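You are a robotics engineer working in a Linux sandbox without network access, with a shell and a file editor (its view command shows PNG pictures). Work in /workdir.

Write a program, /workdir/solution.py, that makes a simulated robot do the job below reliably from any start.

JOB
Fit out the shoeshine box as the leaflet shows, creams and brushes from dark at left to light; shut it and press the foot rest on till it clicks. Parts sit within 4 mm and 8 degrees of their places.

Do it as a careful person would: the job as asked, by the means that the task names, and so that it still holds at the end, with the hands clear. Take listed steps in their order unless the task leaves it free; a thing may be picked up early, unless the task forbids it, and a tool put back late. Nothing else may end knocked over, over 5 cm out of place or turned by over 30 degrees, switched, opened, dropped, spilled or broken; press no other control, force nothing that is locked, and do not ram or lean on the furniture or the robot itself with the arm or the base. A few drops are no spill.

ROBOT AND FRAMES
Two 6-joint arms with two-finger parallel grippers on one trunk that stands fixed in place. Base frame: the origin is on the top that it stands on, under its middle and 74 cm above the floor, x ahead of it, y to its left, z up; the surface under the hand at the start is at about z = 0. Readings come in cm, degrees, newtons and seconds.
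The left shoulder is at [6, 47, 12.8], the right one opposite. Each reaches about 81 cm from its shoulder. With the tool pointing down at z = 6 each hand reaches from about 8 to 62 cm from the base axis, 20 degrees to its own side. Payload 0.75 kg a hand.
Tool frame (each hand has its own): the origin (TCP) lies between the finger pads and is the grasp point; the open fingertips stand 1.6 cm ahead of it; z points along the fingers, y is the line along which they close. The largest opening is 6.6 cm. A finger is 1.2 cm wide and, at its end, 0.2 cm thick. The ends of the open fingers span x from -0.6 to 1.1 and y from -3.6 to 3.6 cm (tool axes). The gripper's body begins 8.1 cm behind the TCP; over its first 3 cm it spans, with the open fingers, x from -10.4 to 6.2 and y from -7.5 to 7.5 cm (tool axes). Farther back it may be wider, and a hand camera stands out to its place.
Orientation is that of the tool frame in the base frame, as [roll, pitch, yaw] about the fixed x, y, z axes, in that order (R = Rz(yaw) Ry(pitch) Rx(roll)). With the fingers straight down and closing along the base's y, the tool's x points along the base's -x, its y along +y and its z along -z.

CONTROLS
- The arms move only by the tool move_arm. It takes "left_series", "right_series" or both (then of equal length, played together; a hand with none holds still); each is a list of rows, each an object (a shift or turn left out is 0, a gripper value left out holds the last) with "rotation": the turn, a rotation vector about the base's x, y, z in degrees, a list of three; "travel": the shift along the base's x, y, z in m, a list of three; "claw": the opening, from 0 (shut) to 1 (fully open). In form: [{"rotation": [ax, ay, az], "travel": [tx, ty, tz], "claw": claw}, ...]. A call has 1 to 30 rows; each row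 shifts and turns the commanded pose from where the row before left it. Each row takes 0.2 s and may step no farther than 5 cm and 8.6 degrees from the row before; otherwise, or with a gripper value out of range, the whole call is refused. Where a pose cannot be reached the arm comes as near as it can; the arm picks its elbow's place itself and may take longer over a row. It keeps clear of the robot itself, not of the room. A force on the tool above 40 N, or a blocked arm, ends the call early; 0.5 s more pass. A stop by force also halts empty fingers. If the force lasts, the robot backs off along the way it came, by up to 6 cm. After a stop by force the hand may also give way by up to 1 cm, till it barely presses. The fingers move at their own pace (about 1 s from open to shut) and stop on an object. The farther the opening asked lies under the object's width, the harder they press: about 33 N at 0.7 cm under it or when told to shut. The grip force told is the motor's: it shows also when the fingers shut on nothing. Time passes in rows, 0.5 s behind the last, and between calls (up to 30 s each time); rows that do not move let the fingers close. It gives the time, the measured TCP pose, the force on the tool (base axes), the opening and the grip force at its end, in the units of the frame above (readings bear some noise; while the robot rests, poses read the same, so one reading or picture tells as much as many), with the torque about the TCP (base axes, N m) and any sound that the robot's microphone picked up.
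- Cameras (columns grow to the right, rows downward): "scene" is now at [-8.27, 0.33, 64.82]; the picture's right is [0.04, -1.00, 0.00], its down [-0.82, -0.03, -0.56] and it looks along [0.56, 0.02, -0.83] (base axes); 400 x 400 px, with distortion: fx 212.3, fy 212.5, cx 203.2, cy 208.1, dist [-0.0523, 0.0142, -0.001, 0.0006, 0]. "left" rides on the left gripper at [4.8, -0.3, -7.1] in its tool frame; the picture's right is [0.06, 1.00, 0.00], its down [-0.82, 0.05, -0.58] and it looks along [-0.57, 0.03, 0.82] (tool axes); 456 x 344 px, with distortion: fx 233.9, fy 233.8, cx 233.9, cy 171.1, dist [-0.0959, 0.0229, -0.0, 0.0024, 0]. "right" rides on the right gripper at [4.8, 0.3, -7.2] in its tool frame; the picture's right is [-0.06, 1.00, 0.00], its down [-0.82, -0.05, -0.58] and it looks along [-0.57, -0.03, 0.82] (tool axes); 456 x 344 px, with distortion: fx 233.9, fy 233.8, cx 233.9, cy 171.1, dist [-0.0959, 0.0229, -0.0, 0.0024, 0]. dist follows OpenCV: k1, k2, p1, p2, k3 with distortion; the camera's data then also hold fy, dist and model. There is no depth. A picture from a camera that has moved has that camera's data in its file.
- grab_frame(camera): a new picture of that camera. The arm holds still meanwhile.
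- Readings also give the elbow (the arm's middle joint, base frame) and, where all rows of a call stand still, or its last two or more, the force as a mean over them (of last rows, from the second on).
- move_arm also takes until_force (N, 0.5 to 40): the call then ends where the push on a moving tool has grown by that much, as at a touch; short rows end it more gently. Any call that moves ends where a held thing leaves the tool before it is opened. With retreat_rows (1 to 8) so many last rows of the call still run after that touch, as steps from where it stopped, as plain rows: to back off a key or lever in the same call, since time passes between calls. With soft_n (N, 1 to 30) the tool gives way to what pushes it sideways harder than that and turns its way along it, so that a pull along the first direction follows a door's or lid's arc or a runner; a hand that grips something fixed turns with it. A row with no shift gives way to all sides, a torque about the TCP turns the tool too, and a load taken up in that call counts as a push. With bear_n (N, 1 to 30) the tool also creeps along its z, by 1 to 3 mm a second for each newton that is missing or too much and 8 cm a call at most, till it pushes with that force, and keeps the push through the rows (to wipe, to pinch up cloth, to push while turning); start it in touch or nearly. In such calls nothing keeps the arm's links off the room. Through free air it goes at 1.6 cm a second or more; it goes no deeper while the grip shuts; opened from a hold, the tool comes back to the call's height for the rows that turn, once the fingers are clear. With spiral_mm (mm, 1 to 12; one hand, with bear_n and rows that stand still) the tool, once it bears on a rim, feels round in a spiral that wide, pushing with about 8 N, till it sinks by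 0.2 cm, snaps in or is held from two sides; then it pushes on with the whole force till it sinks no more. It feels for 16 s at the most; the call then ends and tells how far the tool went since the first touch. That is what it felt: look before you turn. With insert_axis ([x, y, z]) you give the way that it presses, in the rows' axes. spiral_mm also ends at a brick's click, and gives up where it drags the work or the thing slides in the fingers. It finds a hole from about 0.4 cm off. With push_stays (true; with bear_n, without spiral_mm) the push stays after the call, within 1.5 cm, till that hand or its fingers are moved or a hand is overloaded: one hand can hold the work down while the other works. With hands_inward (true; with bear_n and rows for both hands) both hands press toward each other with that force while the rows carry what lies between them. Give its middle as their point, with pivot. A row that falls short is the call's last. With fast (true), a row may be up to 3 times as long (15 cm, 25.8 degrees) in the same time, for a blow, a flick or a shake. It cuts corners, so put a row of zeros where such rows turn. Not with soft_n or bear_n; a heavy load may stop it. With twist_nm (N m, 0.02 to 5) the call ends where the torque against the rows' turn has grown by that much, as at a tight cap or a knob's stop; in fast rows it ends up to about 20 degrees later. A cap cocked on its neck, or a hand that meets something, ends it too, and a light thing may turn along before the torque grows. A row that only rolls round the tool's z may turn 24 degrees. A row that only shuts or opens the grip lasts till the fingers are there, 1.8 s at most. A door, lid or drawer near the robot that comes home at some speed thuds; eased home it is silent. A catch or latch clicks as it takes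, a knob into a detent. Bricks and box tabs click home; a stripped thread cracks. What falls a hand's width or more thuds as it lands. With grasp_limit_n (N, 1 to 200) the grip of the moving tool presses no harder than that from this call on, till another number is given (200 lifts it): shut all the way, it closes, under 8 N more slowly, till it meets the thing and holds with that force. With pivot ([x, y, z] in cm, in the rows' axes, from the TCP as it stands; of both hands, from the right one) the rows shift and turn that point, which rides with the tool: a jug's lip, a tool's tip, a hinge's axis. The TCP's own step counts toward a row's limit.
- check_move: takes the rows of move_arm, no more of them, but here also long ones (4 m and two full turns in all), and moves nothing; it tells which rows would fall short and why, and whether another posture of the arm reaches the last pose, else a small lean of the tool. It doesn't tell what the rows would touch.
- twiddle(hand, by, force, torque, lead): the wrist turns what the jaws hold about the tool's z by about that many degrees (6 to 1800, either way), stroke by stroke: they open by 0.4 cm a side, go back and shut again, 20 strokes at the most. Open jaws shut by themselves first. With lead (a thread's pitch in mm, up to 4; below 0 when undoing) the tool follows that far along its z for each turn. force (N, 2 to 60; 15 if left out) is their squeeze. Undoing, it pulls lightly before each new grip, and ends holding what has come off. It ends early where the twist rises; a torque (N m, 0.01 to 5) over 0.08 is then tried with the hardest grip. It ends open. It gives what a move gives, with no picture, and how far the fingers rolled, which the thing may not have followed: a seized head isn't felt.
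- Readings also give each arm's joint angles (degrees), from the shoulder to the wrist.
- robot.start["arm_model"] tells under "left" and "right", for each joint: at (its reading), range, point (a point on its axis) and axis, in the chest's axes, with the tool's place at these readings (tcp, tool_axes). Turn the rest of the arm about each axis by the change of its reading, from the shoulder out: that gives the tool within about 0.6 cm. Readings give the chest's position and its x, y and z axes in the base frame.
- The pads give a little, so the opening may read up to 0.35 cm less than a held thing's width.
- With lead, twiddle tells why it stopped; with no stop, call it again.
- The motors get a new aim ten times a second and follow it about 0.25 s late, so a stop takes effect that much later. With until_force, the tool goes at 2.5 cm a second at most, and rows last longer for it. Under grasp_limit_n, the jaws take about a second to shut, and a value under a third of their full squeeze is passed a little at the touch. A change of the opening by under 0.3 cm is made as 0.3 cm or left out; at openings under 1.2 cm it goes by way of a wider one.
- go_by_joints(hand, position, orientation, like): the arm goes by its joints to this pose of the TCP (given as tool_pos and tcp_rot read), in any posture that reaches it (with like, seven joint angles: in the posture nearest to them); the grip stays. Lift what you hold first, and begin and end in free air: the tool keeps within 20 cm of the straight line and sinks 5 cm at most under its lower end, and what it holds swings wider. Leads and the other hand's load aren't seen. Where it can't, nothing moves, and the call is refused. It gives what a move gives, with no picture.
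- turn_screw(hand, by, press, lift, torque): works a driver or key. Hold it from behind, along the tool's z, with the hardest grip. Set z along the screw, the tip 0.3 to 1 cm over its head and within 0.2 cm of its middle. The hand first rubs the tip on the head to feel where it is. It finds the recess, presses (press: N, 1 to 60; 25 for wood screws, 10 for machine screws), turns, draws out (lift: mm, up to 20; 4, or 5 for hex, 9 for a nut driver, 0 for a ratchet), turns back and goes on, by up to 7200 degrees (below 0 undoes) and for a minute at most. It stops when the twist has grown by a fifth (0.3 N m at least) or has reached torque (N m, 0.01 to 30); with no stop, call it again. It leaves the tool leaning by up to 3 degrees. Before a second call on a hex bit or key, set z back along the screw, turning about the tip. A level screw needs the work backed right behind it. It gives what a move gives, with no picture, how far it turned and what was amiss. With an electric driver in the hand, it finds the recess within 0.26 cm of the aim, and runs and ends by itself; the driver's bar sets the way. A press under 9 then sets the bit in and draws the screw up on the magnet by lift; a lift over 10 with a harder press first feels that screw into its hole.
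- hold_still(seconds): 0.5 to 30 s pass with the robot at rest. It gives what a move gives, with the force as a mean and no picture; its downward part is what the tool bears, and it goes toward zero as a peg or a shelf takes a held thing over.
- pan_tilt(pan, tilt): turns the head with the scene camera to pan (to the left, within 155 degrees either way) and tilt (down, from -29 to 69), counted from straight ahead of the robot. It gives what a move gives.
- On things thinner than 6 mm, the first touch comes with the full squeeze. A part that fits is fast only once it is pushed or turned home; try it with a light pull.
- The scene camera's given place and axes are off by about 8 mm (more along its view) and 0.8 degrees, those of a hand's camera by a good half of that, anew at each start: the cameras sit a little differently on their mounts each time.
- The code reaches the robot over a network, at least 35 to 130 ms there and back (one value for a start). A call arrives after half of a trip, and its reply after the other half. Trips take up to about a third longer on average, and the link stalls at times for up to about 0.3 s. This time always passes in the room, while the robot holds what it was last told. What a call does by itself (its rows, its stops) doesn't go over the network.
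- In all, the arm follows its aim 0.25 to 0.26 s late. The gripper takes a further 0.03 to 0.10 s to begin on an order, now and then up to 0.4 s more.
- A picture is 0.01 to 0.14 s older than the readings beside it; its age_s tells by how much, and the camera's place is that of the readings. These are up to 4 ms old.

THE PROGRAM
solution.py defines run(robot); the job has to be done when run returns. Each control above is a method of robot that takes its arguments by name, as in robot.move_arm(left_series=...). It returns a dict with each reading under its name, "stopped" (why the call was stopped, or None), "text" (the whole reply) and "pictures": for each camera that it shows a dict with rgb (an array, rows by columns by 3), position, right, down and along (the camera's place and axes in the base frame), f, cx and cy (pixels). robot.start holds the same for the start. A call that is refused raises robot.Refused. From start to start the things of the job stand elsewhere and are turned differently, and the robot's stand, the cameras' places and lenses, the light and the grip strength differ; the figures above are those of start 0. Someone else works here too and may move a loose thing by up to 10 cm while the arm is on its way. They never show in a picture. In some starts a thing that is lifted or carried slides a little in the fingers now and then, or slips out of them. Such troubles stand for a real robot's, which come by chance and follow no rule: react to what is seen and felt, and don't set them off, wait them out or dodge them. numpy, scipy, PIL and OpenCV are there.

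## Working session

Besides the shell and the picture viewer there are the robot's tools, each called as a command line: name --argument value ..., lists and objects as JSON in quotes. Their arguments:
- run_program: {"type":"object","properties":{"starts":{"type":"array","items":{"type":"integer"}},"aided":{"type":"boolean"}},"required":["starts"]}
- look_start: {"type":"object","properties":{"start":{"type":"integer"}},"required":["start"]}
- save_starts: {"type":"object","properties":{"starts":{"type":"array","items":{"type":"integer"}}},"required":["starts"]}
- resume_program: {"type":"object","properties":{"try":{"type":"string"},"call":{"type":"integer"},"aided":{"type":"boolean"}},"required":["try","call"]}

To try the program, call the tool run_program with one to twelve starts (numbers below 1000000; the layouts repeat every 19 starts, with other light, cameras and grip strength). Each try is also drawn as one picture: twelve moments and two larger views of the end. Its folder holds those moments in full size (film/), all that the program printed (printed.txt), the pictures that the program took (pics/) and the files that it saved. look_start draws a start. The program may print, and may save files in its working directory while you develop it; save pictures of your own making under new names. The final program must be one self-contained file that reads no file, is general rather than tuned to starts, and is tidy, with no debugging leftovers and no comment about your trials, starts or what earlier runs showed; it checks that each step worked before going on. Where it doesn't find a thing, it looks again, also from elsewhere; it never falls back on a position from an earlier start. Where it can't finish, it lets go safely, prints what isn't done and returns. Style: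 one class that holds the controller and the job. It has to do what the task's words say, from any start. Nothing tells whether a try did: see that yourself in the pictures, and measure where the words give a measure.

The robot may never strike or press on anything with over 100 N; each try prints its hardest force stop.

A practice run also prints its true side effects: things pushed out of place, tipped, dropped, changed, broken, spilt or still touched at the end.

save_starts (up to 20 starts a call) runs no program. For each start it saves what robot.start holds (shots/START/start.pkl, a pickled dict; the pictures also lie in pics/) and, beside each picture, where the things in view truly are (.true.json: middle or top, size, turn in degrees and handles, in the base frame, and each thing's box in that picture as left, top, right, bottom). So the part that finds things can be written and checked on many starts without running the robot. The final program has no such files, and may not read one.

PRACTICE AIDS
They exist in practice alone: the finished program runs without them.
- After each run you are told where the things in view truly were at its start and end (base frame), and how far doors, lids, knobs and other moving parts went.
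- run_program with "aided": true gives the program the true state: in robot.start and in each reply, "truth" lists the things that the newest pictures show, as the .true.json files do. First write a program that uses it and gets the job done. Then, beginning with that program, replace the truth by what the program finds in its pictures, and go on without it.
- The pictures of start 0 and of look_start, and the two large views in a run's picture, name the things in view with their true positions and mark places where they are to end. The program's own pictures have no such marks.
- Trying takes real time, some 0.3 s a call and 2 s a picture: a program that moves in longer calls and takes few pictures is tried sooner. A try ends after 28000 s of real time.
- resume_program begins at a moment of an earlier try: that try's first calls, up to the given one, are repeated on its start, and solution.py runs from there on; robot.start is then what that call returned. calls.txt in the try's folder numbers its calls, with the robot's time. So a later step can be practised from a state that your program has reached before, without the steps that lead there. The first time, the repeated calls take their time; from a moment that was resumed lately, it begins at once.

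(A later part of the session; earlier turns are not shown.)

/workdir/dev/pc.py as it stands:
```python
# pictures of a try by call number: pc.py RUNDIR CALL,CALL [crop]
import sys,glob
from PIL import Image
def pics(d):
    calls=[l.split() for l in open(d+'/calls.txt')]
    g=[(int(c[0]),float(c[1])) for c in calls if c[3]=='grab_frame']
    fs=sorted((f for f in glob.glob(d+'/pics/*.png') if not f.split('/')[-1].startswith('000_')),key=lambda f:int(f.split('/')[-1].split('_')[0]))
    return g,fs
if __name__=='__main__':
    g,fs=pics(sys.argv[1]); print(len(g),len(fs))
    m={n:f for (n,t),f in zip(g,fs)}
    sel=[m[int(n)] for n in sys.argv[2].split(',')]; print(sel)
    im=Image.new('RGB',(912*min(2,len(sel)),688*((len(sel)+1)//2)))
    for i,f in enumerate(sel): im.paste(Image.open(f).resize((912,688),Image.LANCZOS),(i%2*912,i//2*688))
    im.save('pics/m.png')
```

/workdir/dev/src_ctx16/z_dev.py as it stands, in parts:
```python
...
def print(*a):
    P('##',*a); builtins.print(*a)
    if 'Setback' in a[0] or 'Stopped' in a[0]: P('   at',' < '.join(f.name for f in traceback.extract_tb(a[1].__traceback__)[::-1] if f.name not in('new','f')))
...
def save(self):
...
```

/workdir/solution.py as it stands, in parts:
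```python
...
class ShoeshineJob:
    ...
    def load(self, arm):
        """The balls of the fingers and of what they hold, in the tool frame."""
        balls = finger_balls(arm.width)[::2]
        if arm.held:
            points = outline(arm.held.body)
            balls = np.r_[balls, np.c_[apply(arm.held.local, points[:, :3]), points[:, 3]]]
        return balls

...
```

run_program --starts '[141,142,143,144,145,146,147,148,149,150,151,156]'

```text
start 141: the program ran to its end; ended at 1391 s after 783 calls; force stops 0; side effects: none; picture: runs/054_start141/film.png
truly, at the start (base frame, cm): long divider middle [63.0, -1.0, 2.9], turned 90.0 degrees; short divider middle [39.0, 21.0, 2.9], turned 90.0 degrees; short divider middle [39.0, 26.0, 2.9], turned 90.0 degrees; short divider middle [39.0, 31.0, 2.9], turned 90.0 degrees; black shoe cream middle [49.0, 30.5, 3.5], turned 90.0 degrees; brown shoe cream middle [49.0, 38.5, 3.5], turned 90.0 degrees; white shoe cream middle [49.0, 22.5, 3.5], turned 90.0 degrees; black shine brush middle [63.2, 37.5, 2.6], turned 90.0 degrees; cream shine brush middle [56.0, 37.5, 2.6], turned 90.0 degrees; round dauber middle [56.5, 21.0, 5.5], turned 90.0 degrees; round dauber middle [56.5, 27.0, 5.5], turned 90.0 degrees; shoe horn middle [39.0, 39.0, 6.2], turned 90.0 degrees; shoeshine lid middle [50.5, -29.8, 3.7], turned 180.0 degrees; foot rest middle [63.3, 23.1, 2.3], turned 90.0 degrees; shoeshine box middle [47.0, -0.2, 4.6], turned 90.0 degrees; shoeshine box leaflet middle [20.9, 13.5, 13.3], turned 92.0 degrees
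truly, at the end (base frame, cm): round dauber middle [50.1, 14.5, 6.3], turned 11.0 degrees; round dauber middle [43.7, 14.5, 6.3], turned 30.0 degrees; shoe horn middle [47.0, -15.1, 7.0], turned 90.0 degrees; shoeshine lid middle [47.0, -0.4, 10.4], turned 90.0 degrees; foot rest middle [47.0, -0.2, 13.5], turned 90.0 degrees; yellow t-shirt middle [32.6, -56.4, 3.2], its own corners (two of the hem, then the upper outer ends) [[41.4, -55.6, 0.2], [34.1, -56.9, 0.1], [28.1, -46.6, 0.1], [38.5, -64.0, 0.1]], the middle of its top edge [23.9, -54.1, 0.2], 22% lying open
Setback: the lid has slipped out of the fingers
Done. The worst offsets seen: 1.8 mm aside (black brush), 0.9 mm high (long divider), 2.3 degrees (black brush)

start 142: the program ran to its end; ended at 1006 s after 546 calls; force stops 0; side effects: none; picture: runs/054_start142/film.png
truly, at the start (base frame, cm): long divider middle [63.0, -1.0, 2.9], turned 90.0 degrees; short divider middle [39.0, 21.0, 2.9], turned 90.0 degrees; short divider middle [39.0, 26.0, 2.9], turned 90.0 degrees; short divider middle [39.0, 31.0, 2.9], turned 90.0 degrees; black shoe cream middle [49.0, 30.5, 3.5], turned 90.0 degrees; brown shoe cream middle [49.0, 38.5, 3.5], turned 90.0 degrees; white shoe cream middle [49.0, 22.5, 3.5], turned 90.0 degrees; black shine brush middle [63.2, 37.5, 2.6], turned 90.0 degrees; cream shine brush middle [56.0, 37.5, 2.6], turned 90.0 degrees; round dauber middle [56.5, 21.0, 5.5], turned 90.0 degrees; round dauber middle [56.5, 27.0, 5.5], turned 90.0 degrees; shoe horn middle [39.0, 39.0, 6.2], turned 90.0 degrees; shoeshine lid middle [50.5, -29.8, 3.7], turned 180.0 degrees; foot rest middle [63.3, 23.1, 2.3], turned 90.0 degrees; shoeshine box leaflet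 middle [16.7, 3.8, 13.3], turned 87.0 degrees; shoeshine box middle [47.0, -0.2, 4.6], turned 90.0 degrees
truly, at the end (base frame, cm): round dauber middle [56.5, 20.9, 5.5], turned 90.0 degrees; round dauber middle [56.5, 27.0, 5.5], turned 90.0 degrees; shoe horn middle [39.0, 39.0, 6.2], turned 90.0 degrees; shoeshine lid middle [47.1, -0.6, 10.4], turned 90.0 degrees; foot rest middle [53.4, 39.9, 2.3], turned -176.0 degrees; yellow t-shirt middle [32.6, -56.4, 3.2], its own corners (two of the hem, then the upper outer ends) [[41.4, -55.6, 0.2], [34.1, -56.9, 0.1], [28.1, -46.6, 0.1], [38.5, -64.0, 0.1]], the middle of its top edge [23.9, -54.1, 0.2], 22% lying open
Setback: not where it was: foot rest
Setback: no free way for the left arm
Setback: no free way for the left arm
Setback: no free way for the left arm
Setback: no free way for the left arm
Setback: no free way for the left arm
Setback: no free way for the left arm
Setback: no free way for the left arm
Setback: no free way for the left arm
Setback: no free way for the left arm
Setback: no free way for the left arm
Not done: the foot rest is not in its place.
Not done: the dauber is not in its place.
Not done: the dauber is not in its place.
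Not done: the shoe horn is not in its place.

start 143: the program ran to its end; ended at 1373 s after 790 calls; force stops 0; side effects: none; picture: runs/054_start143/film.png
truly, at the start (base frame, cm): long divider middle [63.0, -1.0, 2.9], turned 90.0 degrees; short divider middle [39.0, 21.0, 2.9], turned 90.0 degrees; short divider middle [39.0, 26.0, 2.9], turned 90.0 degrees; short divider middle [39.0, 31.0, 2.9], turned 90.0 degrees; black shoe cream middle [49.0, 30.5, 3.5], turned 90.0 degrees; brown shoe cream middle [49.0, 38.5, 3.5], turned 90.0 degrees; white shoe cream middle [49.0, 22.5, 3.5], turned 90.0 degrees; black shine brush middle [63.2, 37.5, 2.6], turned 90.0 degrees; cream shine brush middle [56.0, 37.5, 2.6], turned 90.0 degrees; round dauber middle [56.5, 21.0, 5.5], turned 90.0 degrees; round dauber middle [56.5, 27.0, 5.5], turned 90.0 degrees; shoe horn middle [39.0, 39.0, 6.2], turned 90.0 degrees; shoeshine lid middle [50.5, -29.8, 3.7], turned 180.0 degrees; foot rest middle [63.3, 23.1, 2.3], turned 90.0 degrees; shoeshine box leaflet middle [18.6, 2.8, 13.3], turned 88.0 degrees; shoeshine box middle [47.0, -0.2, 4.6], turned 90.0 degrees
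truly, at the end (base frame, cm): round dauber middle [50.2, 14.3, 6.3], turned 117.0 degrees; round dauber middle [43.8, 14.4, 6.3], turned 68.0 degrees; shoe horn middle [47.1, -15.3, 7.0], turned 90.0 degrees; shoeshine lid middle [47.0, -0.7, 10.4], turned 90.0 degrees; foot rest middle [47.0, -0.5, 13.5], turned 90.0 degrees; yellow t-shirt middle [32.6, -56.4, 3.2], its own corners (two of the hem, then the upper outer ends) [[41.4, -55.6, 0.2], [34.1, -56.9, 0.1], [28.1, -46.6, 0.1], [38.5, -64.0, 0.1]], the middle of its top edge [23.9, -54.1, 0.2], 22% lying open
Setback: not where it was: brown cream
Setback: the lid does not go in
Done. The worst offsets seen: 1.4 mm aside (black brush), 1.1 mm high (long divider), 1.5 degrees (black brush)

start 144: the program ran to its end; ended at 1247 s after 732 calls; force stops 0; side effects: none; picture: runs/054_start144/film.png
truly, at the start (base frame, cm): long divider middle [63.0, -1.0, 2.9], turned 90.0 degrees; short divider middle [39.0, 21.0, 2.9], turned 90.0 degrees; short divider middle [39.0, 26.0, 2.9], turned 90.0 degrees; short divider middle [39.0, 31.0, 2.9], turned 90.0 degrees; black shoe cream middle [49.0, 30.5, 3.5], turned 90.0 degrees; brown shoe cream middle [49.0, 38.5, 3.5], turned 90.0 degrees; white shoe cream middle [49.0, 22.5, 3.5], turned 90.0 degrees; black shine brush middle [63.2, 37.5, 2.6], turned 90.0 degrees; cream shine brush middle [56.0, 37.5, 2.6], turned 90.0 degrees; round dauber middle [56.5, 21.0, 5.5], turned 90.0 degrees; round dauber middle [56.5, 27.0, 5.5], turned 90.0 degrees; shoe horn middle [39.0, 39.0, 6.2], turned 90.0 degrees; shoeshine lid middle [50.5, -29.8, 3.7], turned 180.0 degrees; foot rest middle [63.3, 23.1, 2.3], turned 90.0 degrees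; shoeshine box leaflet middle [21.3, 5.2, 13.3], turned 87.0 degrees; shoeshine box middle [47.0, -0.2, 4.6], turned 90.0 degrees
truly, at the end (base frame, cm): round dauber middle [43.8, 14.3, 6.3], turned 101.0 degrees; round dauber middle [50.2, 14.4, 6.3], turned 30.0 degrees; shoe horn middle [46.9, -15.3, 7.0], turned 90.0 degrees; shoeshine lid middle [47.0, -0.6, 10.4], turned 90.0 degrees; foot rest middle [47.0, -0.5, 13.5], turned 90.0 degrees; yellow t-shirt middle [32.6, -56.4, 3.2], its own corners (two of the hem, then the upper outer ends) [[41.4, -55.6, 0.2], [34.1, -56.9, 0.1], [28.1, -46.6, 0.1], [38.5, -64.0, 0.1]], the middle of its top edge [23.9, -54.1, 0.2], 22% lying open
Setback: the fingers do not get around the short divider
Setback: not where it was: lid
Done. The worst offsets seen: 2.4 mm aside (black brush), 0.9 mm high (long divider), 1.5 degrees (black brush)

start 145: the program ran to its end; ended at 1222 s after 698 calls; force stops 0; side effects: none; picture: runs/054_start145/film.png
truly, at the start (base frame, cm): long divider middle [63.0, -1.0, 2.9], turned 90.0 degrees; short divider middle [39.0, 21.0, 2.9], turned 90.0 degrees; short divider middle [39.0, 26.0, 2.9], turned 90.0 degrees; short divider middle [39.0, 31.0, 2.9], turned 90.0 degrees; black shoe cream middle [49.0, 30.5, 3.5], turned 90.0 degrees; brown shoe cream middle [49.0, 38.5, 3.5], turned 90.0 degrees; white shoe cream middle [49.0, 22.5, 3.5], turned 90.0 degrees; black shine brush middle [63.2, 37.5, 2.6], turned 90.0 degrees; cream shine brush middle [56.0, 37.5, 2.6], turned 90.0 degrees; round dauber middle [56.5, 21.0, 5.5], turned 90.0 degrees; round dauber middle [56.5, 27.0, 5.5], turned 90.0 degrees; shoe horn middle [39.0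, 39.0, 6.2], turned 90.0 degrees; shoeshine lid middle [50.5, -29.8, 3.7], turned 180.0 degrees; foot rest middle [63.3, 23.1, 2.3], turned 90.0 degrees; shoeshine box middle [47.0, -0.2, 4.6], turned 90.0 degrees; shoeshine box leaflet middle [19.5, 10.4, 13.3], turned 93.0 degrees
truly, at the end (base frame, cm): round dauber middle [50.1, 14.4, 6.3], turned 34.0 degrees; round dauber middle [43.7, 14.4, 6.3], turned 101.0 degrees; shoe horn middle [47.0, -15.2, 7.0], turned 90.0 degrees; shoeshine lid middle [47.0, -0.6, 10.4], turned 90.0 degrees; foot rest middle [47.0, -0.4, 13.5], turned 90.0 degrees; yellow t-shirt middle [32.6, -56.4, 3.2], its own corners (two of the hem, then the upper outer ends) [[41.4, -55.6, 0.2], [34.1, -56.9, 0.1], [28.1, -46.6, 0.1], [38.5, -64.0, 0.1]], the middle of its top edge [23.9, -54.1, 0.2], 22% lying open
Done. The worst offsets seen: 3.0 mm aside (black brush), 0.9 mm high (long divider), 1.5 degrees (black brush)

start 146: the program ran to its end; ended at 1361 s after 747 calls; force stops 0; side effects: none; picture: runs/054_start146/film.png
truly, at the start (base frame, cm): long divider middle [63.0, -1.0, 2.9], turned 90.0 degrees; short divider middle [39.0, 21.0, 2.9], turned 90.0 degrees; short divider middle [39.0, 26.0, 2.9], turned 90.0 degrees; short divider middle [39.0, 31.0, 2.9], turned 90.0 degrees; black shoe cream middle [49.0, 30.5, 3.5], turned 90.0 degrees; brown shoe cream middle [49.0, 38.5, 3.5], turned 90.0 degrees; white shoe cream middle [49.0, 22.5, 3.5], turned 90.0 degrees; black shine brush middle [63.2, 37.5, 2.6], turned 90.0 degrees; cream shine brush middle [56.0, 37.5, 2.6], turned 90.0 degrees; round dauber middle [56.5, 21.0, 5.5], turned 90.0 degrees; round dauber middle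 [56.5, 27.0, 5.5], turned 90.0 degrees; shoe horn middle [39.0, 39.0, 6.2], turned 90.0 degrees; shoeshine lid middle [50.5, -29.8, 3.7], turned 180.0 degrees; foot rest middle [63.3, 23.1, 2.3], turned 90.0 degrees; shoeshine box leaflet middle [18.8, 13.2, 13.3], turned 86.0 degrees; shoeshine box middle [47.0, -0.2, 4.6], turned 90.0 degrees
truly, at the end (base frame, cm): round dauber middle [50.2, 14.4, 6.3], turned 117.0 degrees; round dauber middle [43.8, 14.4, 6.3], turned 68.0 degrees; shoe horn middle [47.0, -15.2, 7.0], turned 90.0 degrees; shoeshine lid middle [47.1, -0.5, 10.4], turned 90.0 degrees; foot rest middle [47.1, -0.3, 13.5], turned 90.0 degrees; yellow t-shirt middle [32.6, -56.4, 3.2], its own corners (two of the hem, then the upper outer ends) [[41.4, -55.6, 0.2], [34.1, -56.9, 0.1], [28.1, -46.6, 0.1], [38.5, -64.0, 0.1]], the middle of its top edge [23.9, -54.1, 0.2], 22% lying open
Setback: not where it was: white cream
Done. The worst offsets seen: 3.2 mm aside (cream brush), 0.8 mm high (short divider), 1.1 degrees (black brush)

start 147: the program ran to its end; ended at 1255 s after 700 calls; force stops 0; side effects: none; picture: runs/054_start147/film.png
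truly, at the start (base frame, cm): long divider middle [63.0, -1.0, 2.9], turned 90.0 degrees; short divider middle [39.0, 21.0, 2.9], turned 90.0 degrees; short divider middle [39.0, 26.0, 2.9], turned 90.0 degrees; short divider middle [39.0, 31.0, 2.9], turned 90.0 degrees; black shoe cream middle [49.0, 30.5, 3.5], turned 90.0 degrees; brown shoe cream middle [49.0, 38.5, 3.5], turned 90.0 degrees; white shoe cream middle [49.0, 22.5, 3.5], turned 90.0 degrees; black shine brush middle [63.2, 37.5, 2.6], turned 90.0 degrees; cream shine brush middle [56.0, 37.5, 2.6], turned 90.0 degrees; round dauber middle [56.5, 21.0, 5.5], turned 90.0 degrees; round dauber middle [56.5, 27.0, 5.5], turned 90.0 degrees; shoe horn middle [39.0, 39.0, 6.2], turned 90.0 degrees; shoeshine lid middle [50.5, -29.8, 3.7], turned 180.0 degrees; foot rest middle [63.3, 23.1, 2.3], turned 90.0 degrees; shoeshine box leaflet middle [20.3, 1.9, 13.3], turned 86.0 degrees; shoeshine box middle [47.0, -0.2, 4.6], turned 90.0 degrees
truly, at the end (base frame, cm): round dauber middle [43.8, 14.3, 6.3], turned 54.0 degrees; round dauber middle [50.2, 14.3, 6.3], turned 101.0 degrees; shoe horn middle [47.1, -15.4, 7.0], turned 91.0 degrees; shoeshine lid middle [47.1, -0.6, 10.4], turned 90.0 degrees; foot rest middle [47.1, -0.4, 13.5], turned 90.0 degrees; yellow t-shirt middle [32.6, -56.4, 3.2], its own corners (two of the hem, then the upper outer ends) [[41.4, -55.6, 0.2], [34.1, -56.9, 0.1], [28.1, -46.6, 0.1], [38.5, -64.0, 0.1]], the middle of its top edge [23.9, -54.1, 0.2], 22% lying open
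Done. The worst offsets seen: 1.8 mm aside (shoe horn), 0.8 mm high (short divider), 1.3 degrees (black brush)

start 148: the program ran to its end; ended at 1293 s after 700 calls; force stops 0; side effects: none; picture: runs/054_start148/film.png
truly, at the start (base frame, cm): long divider middle [63.0, -1.0, 2.9], turned 90.0 degrees; short divider middle [39.0, 21.0, 2.9], turned 90.0 degrees; short divider middle [39.0, 26.0, 2.9], turned 90.0 degrees; short divider middle [39.0, 31.0, 2.9], turned 90.0 degrees; black shoe cream middle [49.0, 30.5, 3.5], turned 90.0 degrees; brown shoe cream middle [49.0, 38.5, 3.5], turned 90.0 degrees; white shoe cream middle [49.0, 22.5, 3.5], turned 90.0 degrees; black shine brush middle [63.2, 37.5, 2.6], turned 90.0 degrees; cream shine brush middle [56.0, 37.5, 2.6], turned 90.0 degrees; round dauber middle [56.5, 21.0, 5.5], turned 90.0 degrees; round dauber middle [56.5, 27.0, 5.5], turned 90.0 degrees; shoe horn middle [39.0, 39.0, 6.2], turned 90.0 degrees; shoeshine lid middle [50.5, -29.8, 3.7], turned 180.0 degrees; foot rest middle [63.3, 23.1, 2.3], turned 90.0 degrees; shoeshine box leaflet middle [21.6, -6.9, 13.3], turned 93.0 degrees; shoeshine box middle [47.0, -0.2, 4.6], turned 90.0 degrees
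truly, at the end (base frame, cm): round dauber middle [43.8, 14.4, 6.3], turned 86.0 degrees; round dauber middle [50.1, 14.4, 6.3], turned 18.0 degrees; shoe horn middle [47.1, -15.2, 7.0], turned 91.0 degrees; shoeshine lid middle [47.0, -0.6, 10.4], turned 90.0 degrees; foot rest middle [47.0, -0.4, 13.5], turned 90.0 degrees; yellow t-shirt middle [32.6, -56.4, 3.2], its own corners (two of the hem, then the upper outer ends) [[41.4, -55.6, 0.2], [34.1, -56.9, 0.1], [28.1, -46.6, 0.1], [38.5, -64.0, 0.1]], the middle of its top edge [23.9, -54.1, 0.2], 22% lying open
Done. The worst offsets seen: 1.7 mm aside (cream brush), 0.9 mm high (long divider), 1.5 degrees (black brush)

start 149: the program ran to its end; ended at 1484 s after 799 calls; force stops 0; side effects: none; picture: runs/054_start149/film.png
truly, at the start (base frame, cm): long divider middle [63.0, -1.0, 2.9], turned 90.0 degrees; short divider middle [39.0, 21.0, 2.9], turned 90.0 degrees; short divider middle [39.0, 26.0, 2.9], turned 90.0 degrees; short divider middle [39.0, 31.0, 2.9], turned 90.0 degrees; black shoe cream middle [49.0, 30.5, 3.5], turned 90.0 degrees; brown shoe cream middle [49.0, 38.5, 3.5], turned 90.0 degrees; white shoe cream middle [49.0, 22.5, 3.5], turned 90.0 degrees; black shine brush middle [63.2, 37.5, 2.6], turned 90.0 degrees; cream shine brush middle [56.0, 37.5, 2.6], turned 90.0 degrees; round dauber middle [56.5, 21.0, 5.5], turned 90.0 degrees; round dauber middle [56.5, 27.0, 5.5], turned 90.0 degrees; shoe horn middle [39.0, 39.0, 6.2], turned 90.0 degrees; shoeshine lid middle [50.5, -29.8, 3.7], turned 180.0 degrees; foot rest middle [63.3, 23.2, 2.3], turned 90.0 degrees; shoeshine box leaflet middle [20.3, 1.3, 13.3], turned 86.0 degrees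; shoeshine box middle [47.0, -0.2, 4.6], turned 90.0 degrees
truly, at the end (base frame, cm): round dauber middle [50.2, 14.4, 6.3], turned 21.0 degrees; round dauber middle [43.8, 14.4, 6.3], turned -65.0 degrees; shoe horn middle [47.0, -15.2, 7.0], turned 90.0 degrees; shoeshine lid middle [47.0, -0.6, 10.4], turned 90.0 degrees; foot rest middle [47.0, -0.4, 13.5], turned 90.0 degrees; yellow t-shirt middle [32.6, -56.4, 3.2], its own corners (two of the hem, then the upper outer ends) [[41.5, -55.6, 0.2], [34.1, -56.9, 0.1], [28.2, -46.6, 0.1], [38.5, -64.0, 0.1]], the middle of its top edge [23.9, -54.1, 0.2], 22% lying open
Setback: the brown cream has slipped out of the fingers
Setback: the cream brush has slipped out of the fingers
Setback: the cream brush has slipped out of the fingers
Done. The worst offsets seen: 1.8 mm aside (cream brush), 1.1 mm high (long divider), 0.8 degrees (dauber)

start 150: the program ran to its end; ended at 1355 s after 727 calls; force stops 0; side effects: none; picture: runs/054_start150/film.png
truly, at the start (base frame, cm): long divider middle [63.0, -1.0, 2.9], turned 90.0 degrees; short divider middle [39.0, 21.0, 2.9], turned 90.0 degrees; short divider middle [39.0, 26.0, 2.9], turned 90.0 degrees; short divider middle [39.0, 31.0, 2.9], turned 90.0 degrees; black shoe cream middle [49.0, 30.5, 3.5], turned 90.0 degrees; brown shoe cream middle [49.0, 38.5, 3.5], turned 90.0 degrees; white shoe cream middle [49.0, 22.5, 3.5], turned 90.0 degrees; black shine brush middle [63.2, 37.5, 2.6], turned 90.0 degrees; cream shine brush middle [56.0, 37.5, 2.6], turned 90.0 degrees; round dauber middle [56.5, 21.0, 5.5], turned 90.0 degrees; round dauber middle [56.5, 27.0, 5.5], turned 90.0 degrees; shoe horn middle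 [39.0, 39.0, 6.2], turned 90.0 degrees; shoeshine lid middle [50.5, -29.8, 3.7], turned 180.0 degrees; foot rest middle [63.3, 23.1, 2.3], turned 90.0 degrees; shoeshine box leaflet middle [19.0, -3.5, 13.3], turned 89.0 degrees; shoeshine box middle [47.0, -0.2, 4.6], turned 90.0 degrees
truly, at the end (base frame, cm): round dauber middle [43.3, 14.3, 6.3], turned 116.0 degrees; round dauber middle [49.8, 14.2, 6.3], turned 55.0 degrees; shoe horn middle [46.1, -15.4, 7.0], turned 89.0 degrees; shoeshine lid middle [46.4, -0.8, 10.4], turned 89.0 degrees; foot rest middle [46.4, -0.6, 13.5], turned 89.0 degrees; yellow t-shirt middle [32.6, -56.4, 3.2], its own corners (two of the hem, then the upper outer ends) [[41.4, -55.6, 0.2], [34.1, -56.9, 0.1], [28.1, -46.6, 0.1], [38.5, -64.0, 0.1]], the middle of its top edge [23.9, -54.1, 0.2], 22% lying open
Setback: the long divider has slipped out of the fingers
Setback: the right arm is held back
Setback: the cream brush has slipped out of the fingers
Done. The worst offsets seen: 2.1 mm aside (black brush), 0.8 mm high (short divider), 1.5 degrees (black brush)

start 151: the program ran to its end; ended at 1186 s after 685 calls; force stops 0; side effects: none; picture: runs/054_start151/film.png
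truly, at the start (base frame, cm): long divider middle [63.0, -1.0, 2.9], turned 90.0 degrees; short divider middle [39.0, 21.0, 2.9], turned 90.0 degrees; short divider middle [39.0, 26.0, 2.9], turned 90.0 degrees; short divider middle [39.0, 31.0, 2.9], turned 90.0 degrees; black shoe cream middle [49.0, 30.5, 3.5], turned 90.0 degrees; brown shoe cream middle [49.0, 38.5, 3.5], turned 90.0 degrees; white shoe cream middle [49.0, 22.5, 3.5], turned 90.0 degrees; black shine brush middle [63.2, 37.5, 2.6], turned 90.0 degrees; cream shine brush middle [56.0, 37.5, 2.6], turned 90.0 degrees; round dauber middle [56.5, 21.0, 5.5], turned 90.0 degrees; round dauber middle [56.5, 27.0, 5.5], turned 90.0 degrees; shoe horn middle [39.0, 39.0, 6.2], turned 90.0 degrees; shoeshine lid middle [50.5, -29.8, 3.7], turned 180.0 degrees; foot rest middle [63.3, 23.1, 2.3], turned 90.0 degrees; shoeshine box leaflet middle [19.8, 6.4, 13.3], turned 89.0 degrees; shoeshine box middle [47.0, -0.2, 4.6], turned 90.0 degrees
truly, at the end (base frame, cm): round dauber middle [49.7, 14.6, 6.3], turned 64.0 degrees; round dauber middle [43.4, 14.6, 6.3], turned 19.0 degrees; shoe horn middle [46.7, -14.9, 7.0], turned 90.0 degrees; shoeshine lid middle [46.6, -0.3, 10.4], turned 90.0 degrees; foot rest middle [46.6, -0.2, 13.5], turned 90.0 degrees; yellow t-shirt middle [32.6, -56.4, 3.2], its own corners (two of the hem, then the upper outer ends) [[41.4, -55.6, 0.2], [34.1, -56.9, 0.1], [28.1, -46.6, 0.1], [38.5, -64.0, 0.1]], the middle of its top edge [23.9, -54.1, 0.2], 22% lying open
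Done. The worst offsets seen: 1.7 mm aside (brown cream), 0.8 mm high (short divider), 1.1 degrees (shoe horn)

start 156: the program ran to its end; ended at 1289 s after 714 calls; force stops 0; side effects: none; picture: runs/054_start156/film.png
truly, at the start (base frame, cm): long divider middle [63.0, -1.0, 2.9], turned 90.0 degrees; short divider middle [39.0, 21.0, 2.9], turned 90.0 degrees; short divider middle [39.0, 26.0, 2.9], turned 90.0 degrees; short divider middle [39.0, 31.0, 2.9], turned 90.0 degrees; black shoe cream middle [49.0, 30.5, 3.5], turned 90.0 degrees; brown shoe cream middle [49.0, 38.5, 3.5], turned 90.0 degrees; white shoe cream middle [49.0, 22.5, 3.5], turned 90.0 degrees; black shine brush middle [63.2, 37.5, 2.6], turned 90.0 degrees; cream shine brush middle [56.0, 37.5, 2.6], turned 90.0 degrees; round dauber middle [56.5, 21.0, 5.5], turned 90.0 degrees; round dauber middle [56.5, 27.0, 5.5], turned 90.0 degrees; shoe horn middle [39.0, 39.0, 6.2], turned 90.0 degrees; shoeshine lid middle [50.5, -29.8, 3.7], turned 180.0 degrees; foot rest middle [63.3, 23.2, 2.3], turned 90.0 degrees; shoeshine box leaflet middle [18.6, 9.5, 13.3], turned 91.0 degrees; shoeshine box middle [47.0, -0.2, 4.6], turned 90.0 degrees
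truly, at the end (base frame, cm): round dauber middle [50.2, 14.4, 6.3], turned 58.0 degrees; round dauber middle [43.8, 14.4, 6.3], turned 66.0 degrees; shoe horn middle [47.0, -15.2, 7.0], turned 90.0 degrees; shoeshine lid middle [47.1, -0.5, 10.4], turned 90.0 degrees; foot rest middle [47.1, -0.4, 13.5], turned 90.0 degrees; yellow t-shirt middle [32.6, -56.4, 3.2], its own corners (two of the hem, then the upper outer ends) [[41.5, -55.6, 0.2], [34.1, -56.9, 0.1], [28.2, -46.6, 0.1], [38.5, -64.0, 0.1]], the middle of its top edge [23.9, -54.1, 0.2], 22% lying open
Done. The worst offsets seen: 1.7 mm aside (black cream), 0.9 mm high (long divider), 1.7 degrees (cream brush)
```

```bash
cd /workdir; tail -42 runs/054_start142/calls.txt | awk '{printf "%s:%s:%s ", $1,$2,substr($4,1,1)}'; echo; python3 - <<'EOF'
import sys,json
sys.path.insert(0,'/workdir/dev')
from pc import pics
g,fs=pics('/workdir/runs/054_start142')
for (n,t),f in list(zip(g,fs))[-16:]:
    j=json.load(open(f[:-4]+'.json')); print(n,t,f.split('/')[-1],j['position'],[round(x,2) for x in j['along']])
from PIL import Image
im=Image.new('RGB',(1824,1032))
for i,f in enumerate(fs[-12:]): im.paste(Image.open(f).resize((456,344)),(i%4*456,i//4*344))
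im.save('/workdir/pics/m.png')
EOF
grep -n "^SETBACKS\|^PARKED" solution.py
```

```text
505:911.3:g 506:911.6:g 507:912.7:m 508:913.9:m 509:915.4:m 510:915.5:g 511:915.7:g 512:921.0:m 513:921.8:m 514:928.4:m 515:930.0:m 516:930.0:g 517:930.6:g 518:935.2:m 519:935.3:g 520:936.5:m 521:939.5:m 522:939.6:g 523:945.4:m 524:945.5:g 525:957.7:m 526:959.2:m 527:959.3:g 528:970.0:m 529:974.0:m 530:974.1:g 531:974.3:g 532:976.1:m 533:976.1:g 534:977.7:m 535:978.5:m 536:979.3:m 537:980.0:m 538:981.7:m 539:983.5:m 540:983.6:g 541:996.4:m 542:997.7:m 543:999.9:m 544:1000.9:m 545:1003.1:m 546:1006.3:m 
502 907.1 550_left.png [50.59, 14.91, 28.12] [0.06, -0.53, -0.85]
503 907.4 551_right.png [47.91, 0.23, 19.56] [-0.09, -0.11, -0.99]
505 911.3 553_left.png [50.59, 14.88, 28.11] [0.06, -0.53, -0.85]
506 911.6 554_right.png [47.97, 0.22, 19.18] [-0.08, -0.1, -0.99]
510 915.5 558_left.png [50.59, 14.83, 28.08] [0.06, -0.53, -0.85]
511 915.7 559_right.png [48.02, 0.22, 22.01] [-0.08, -0.1, -0.99]
516 930.0 565_scene.png [-8.31, 0.01, 64.77] [0.56, 0.0, -0.83]
517 930.6 566_left.png [63.37, 40.09, 6.42] [0.1, -0.98, 0.15]
519 935.3 568_scene.png [-8.31, 0.01, 64.77] [0.56, 0.0, -0.83]
522 939.6 571_left.png [47.48, 30.52, 23.06] [0.69, -0.44, -0.57]
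524 945.5 573_left.png [43.55, 13.12, 23.72] [0.74, 0.27, -0.62]
527 959.3 576_left.png [64.0, 36.81, 24.16] [-0.3, -0.74, -0.59]
530 974.1 579_scene.png [-8.31, 0.01, 64.77] [0.56, 0.0, -0.83]
531 974.3 580_left.png [58.89, 23.28, 15.67] [0.13, -0.76, -0.64]
533 976.1 582_left.png [59.12, 23.19, 11.78] [0.12, -0.75, -0.65]
540 983.6 589_left.png [59.26, 22.34, 12.21] [0.11, -0.75, -0.66]
1153:PARKED = np.array([0, -5, 72, 0, 85, 0])
1159:SETBACKS = 8  # for one step, before the job is given up
```

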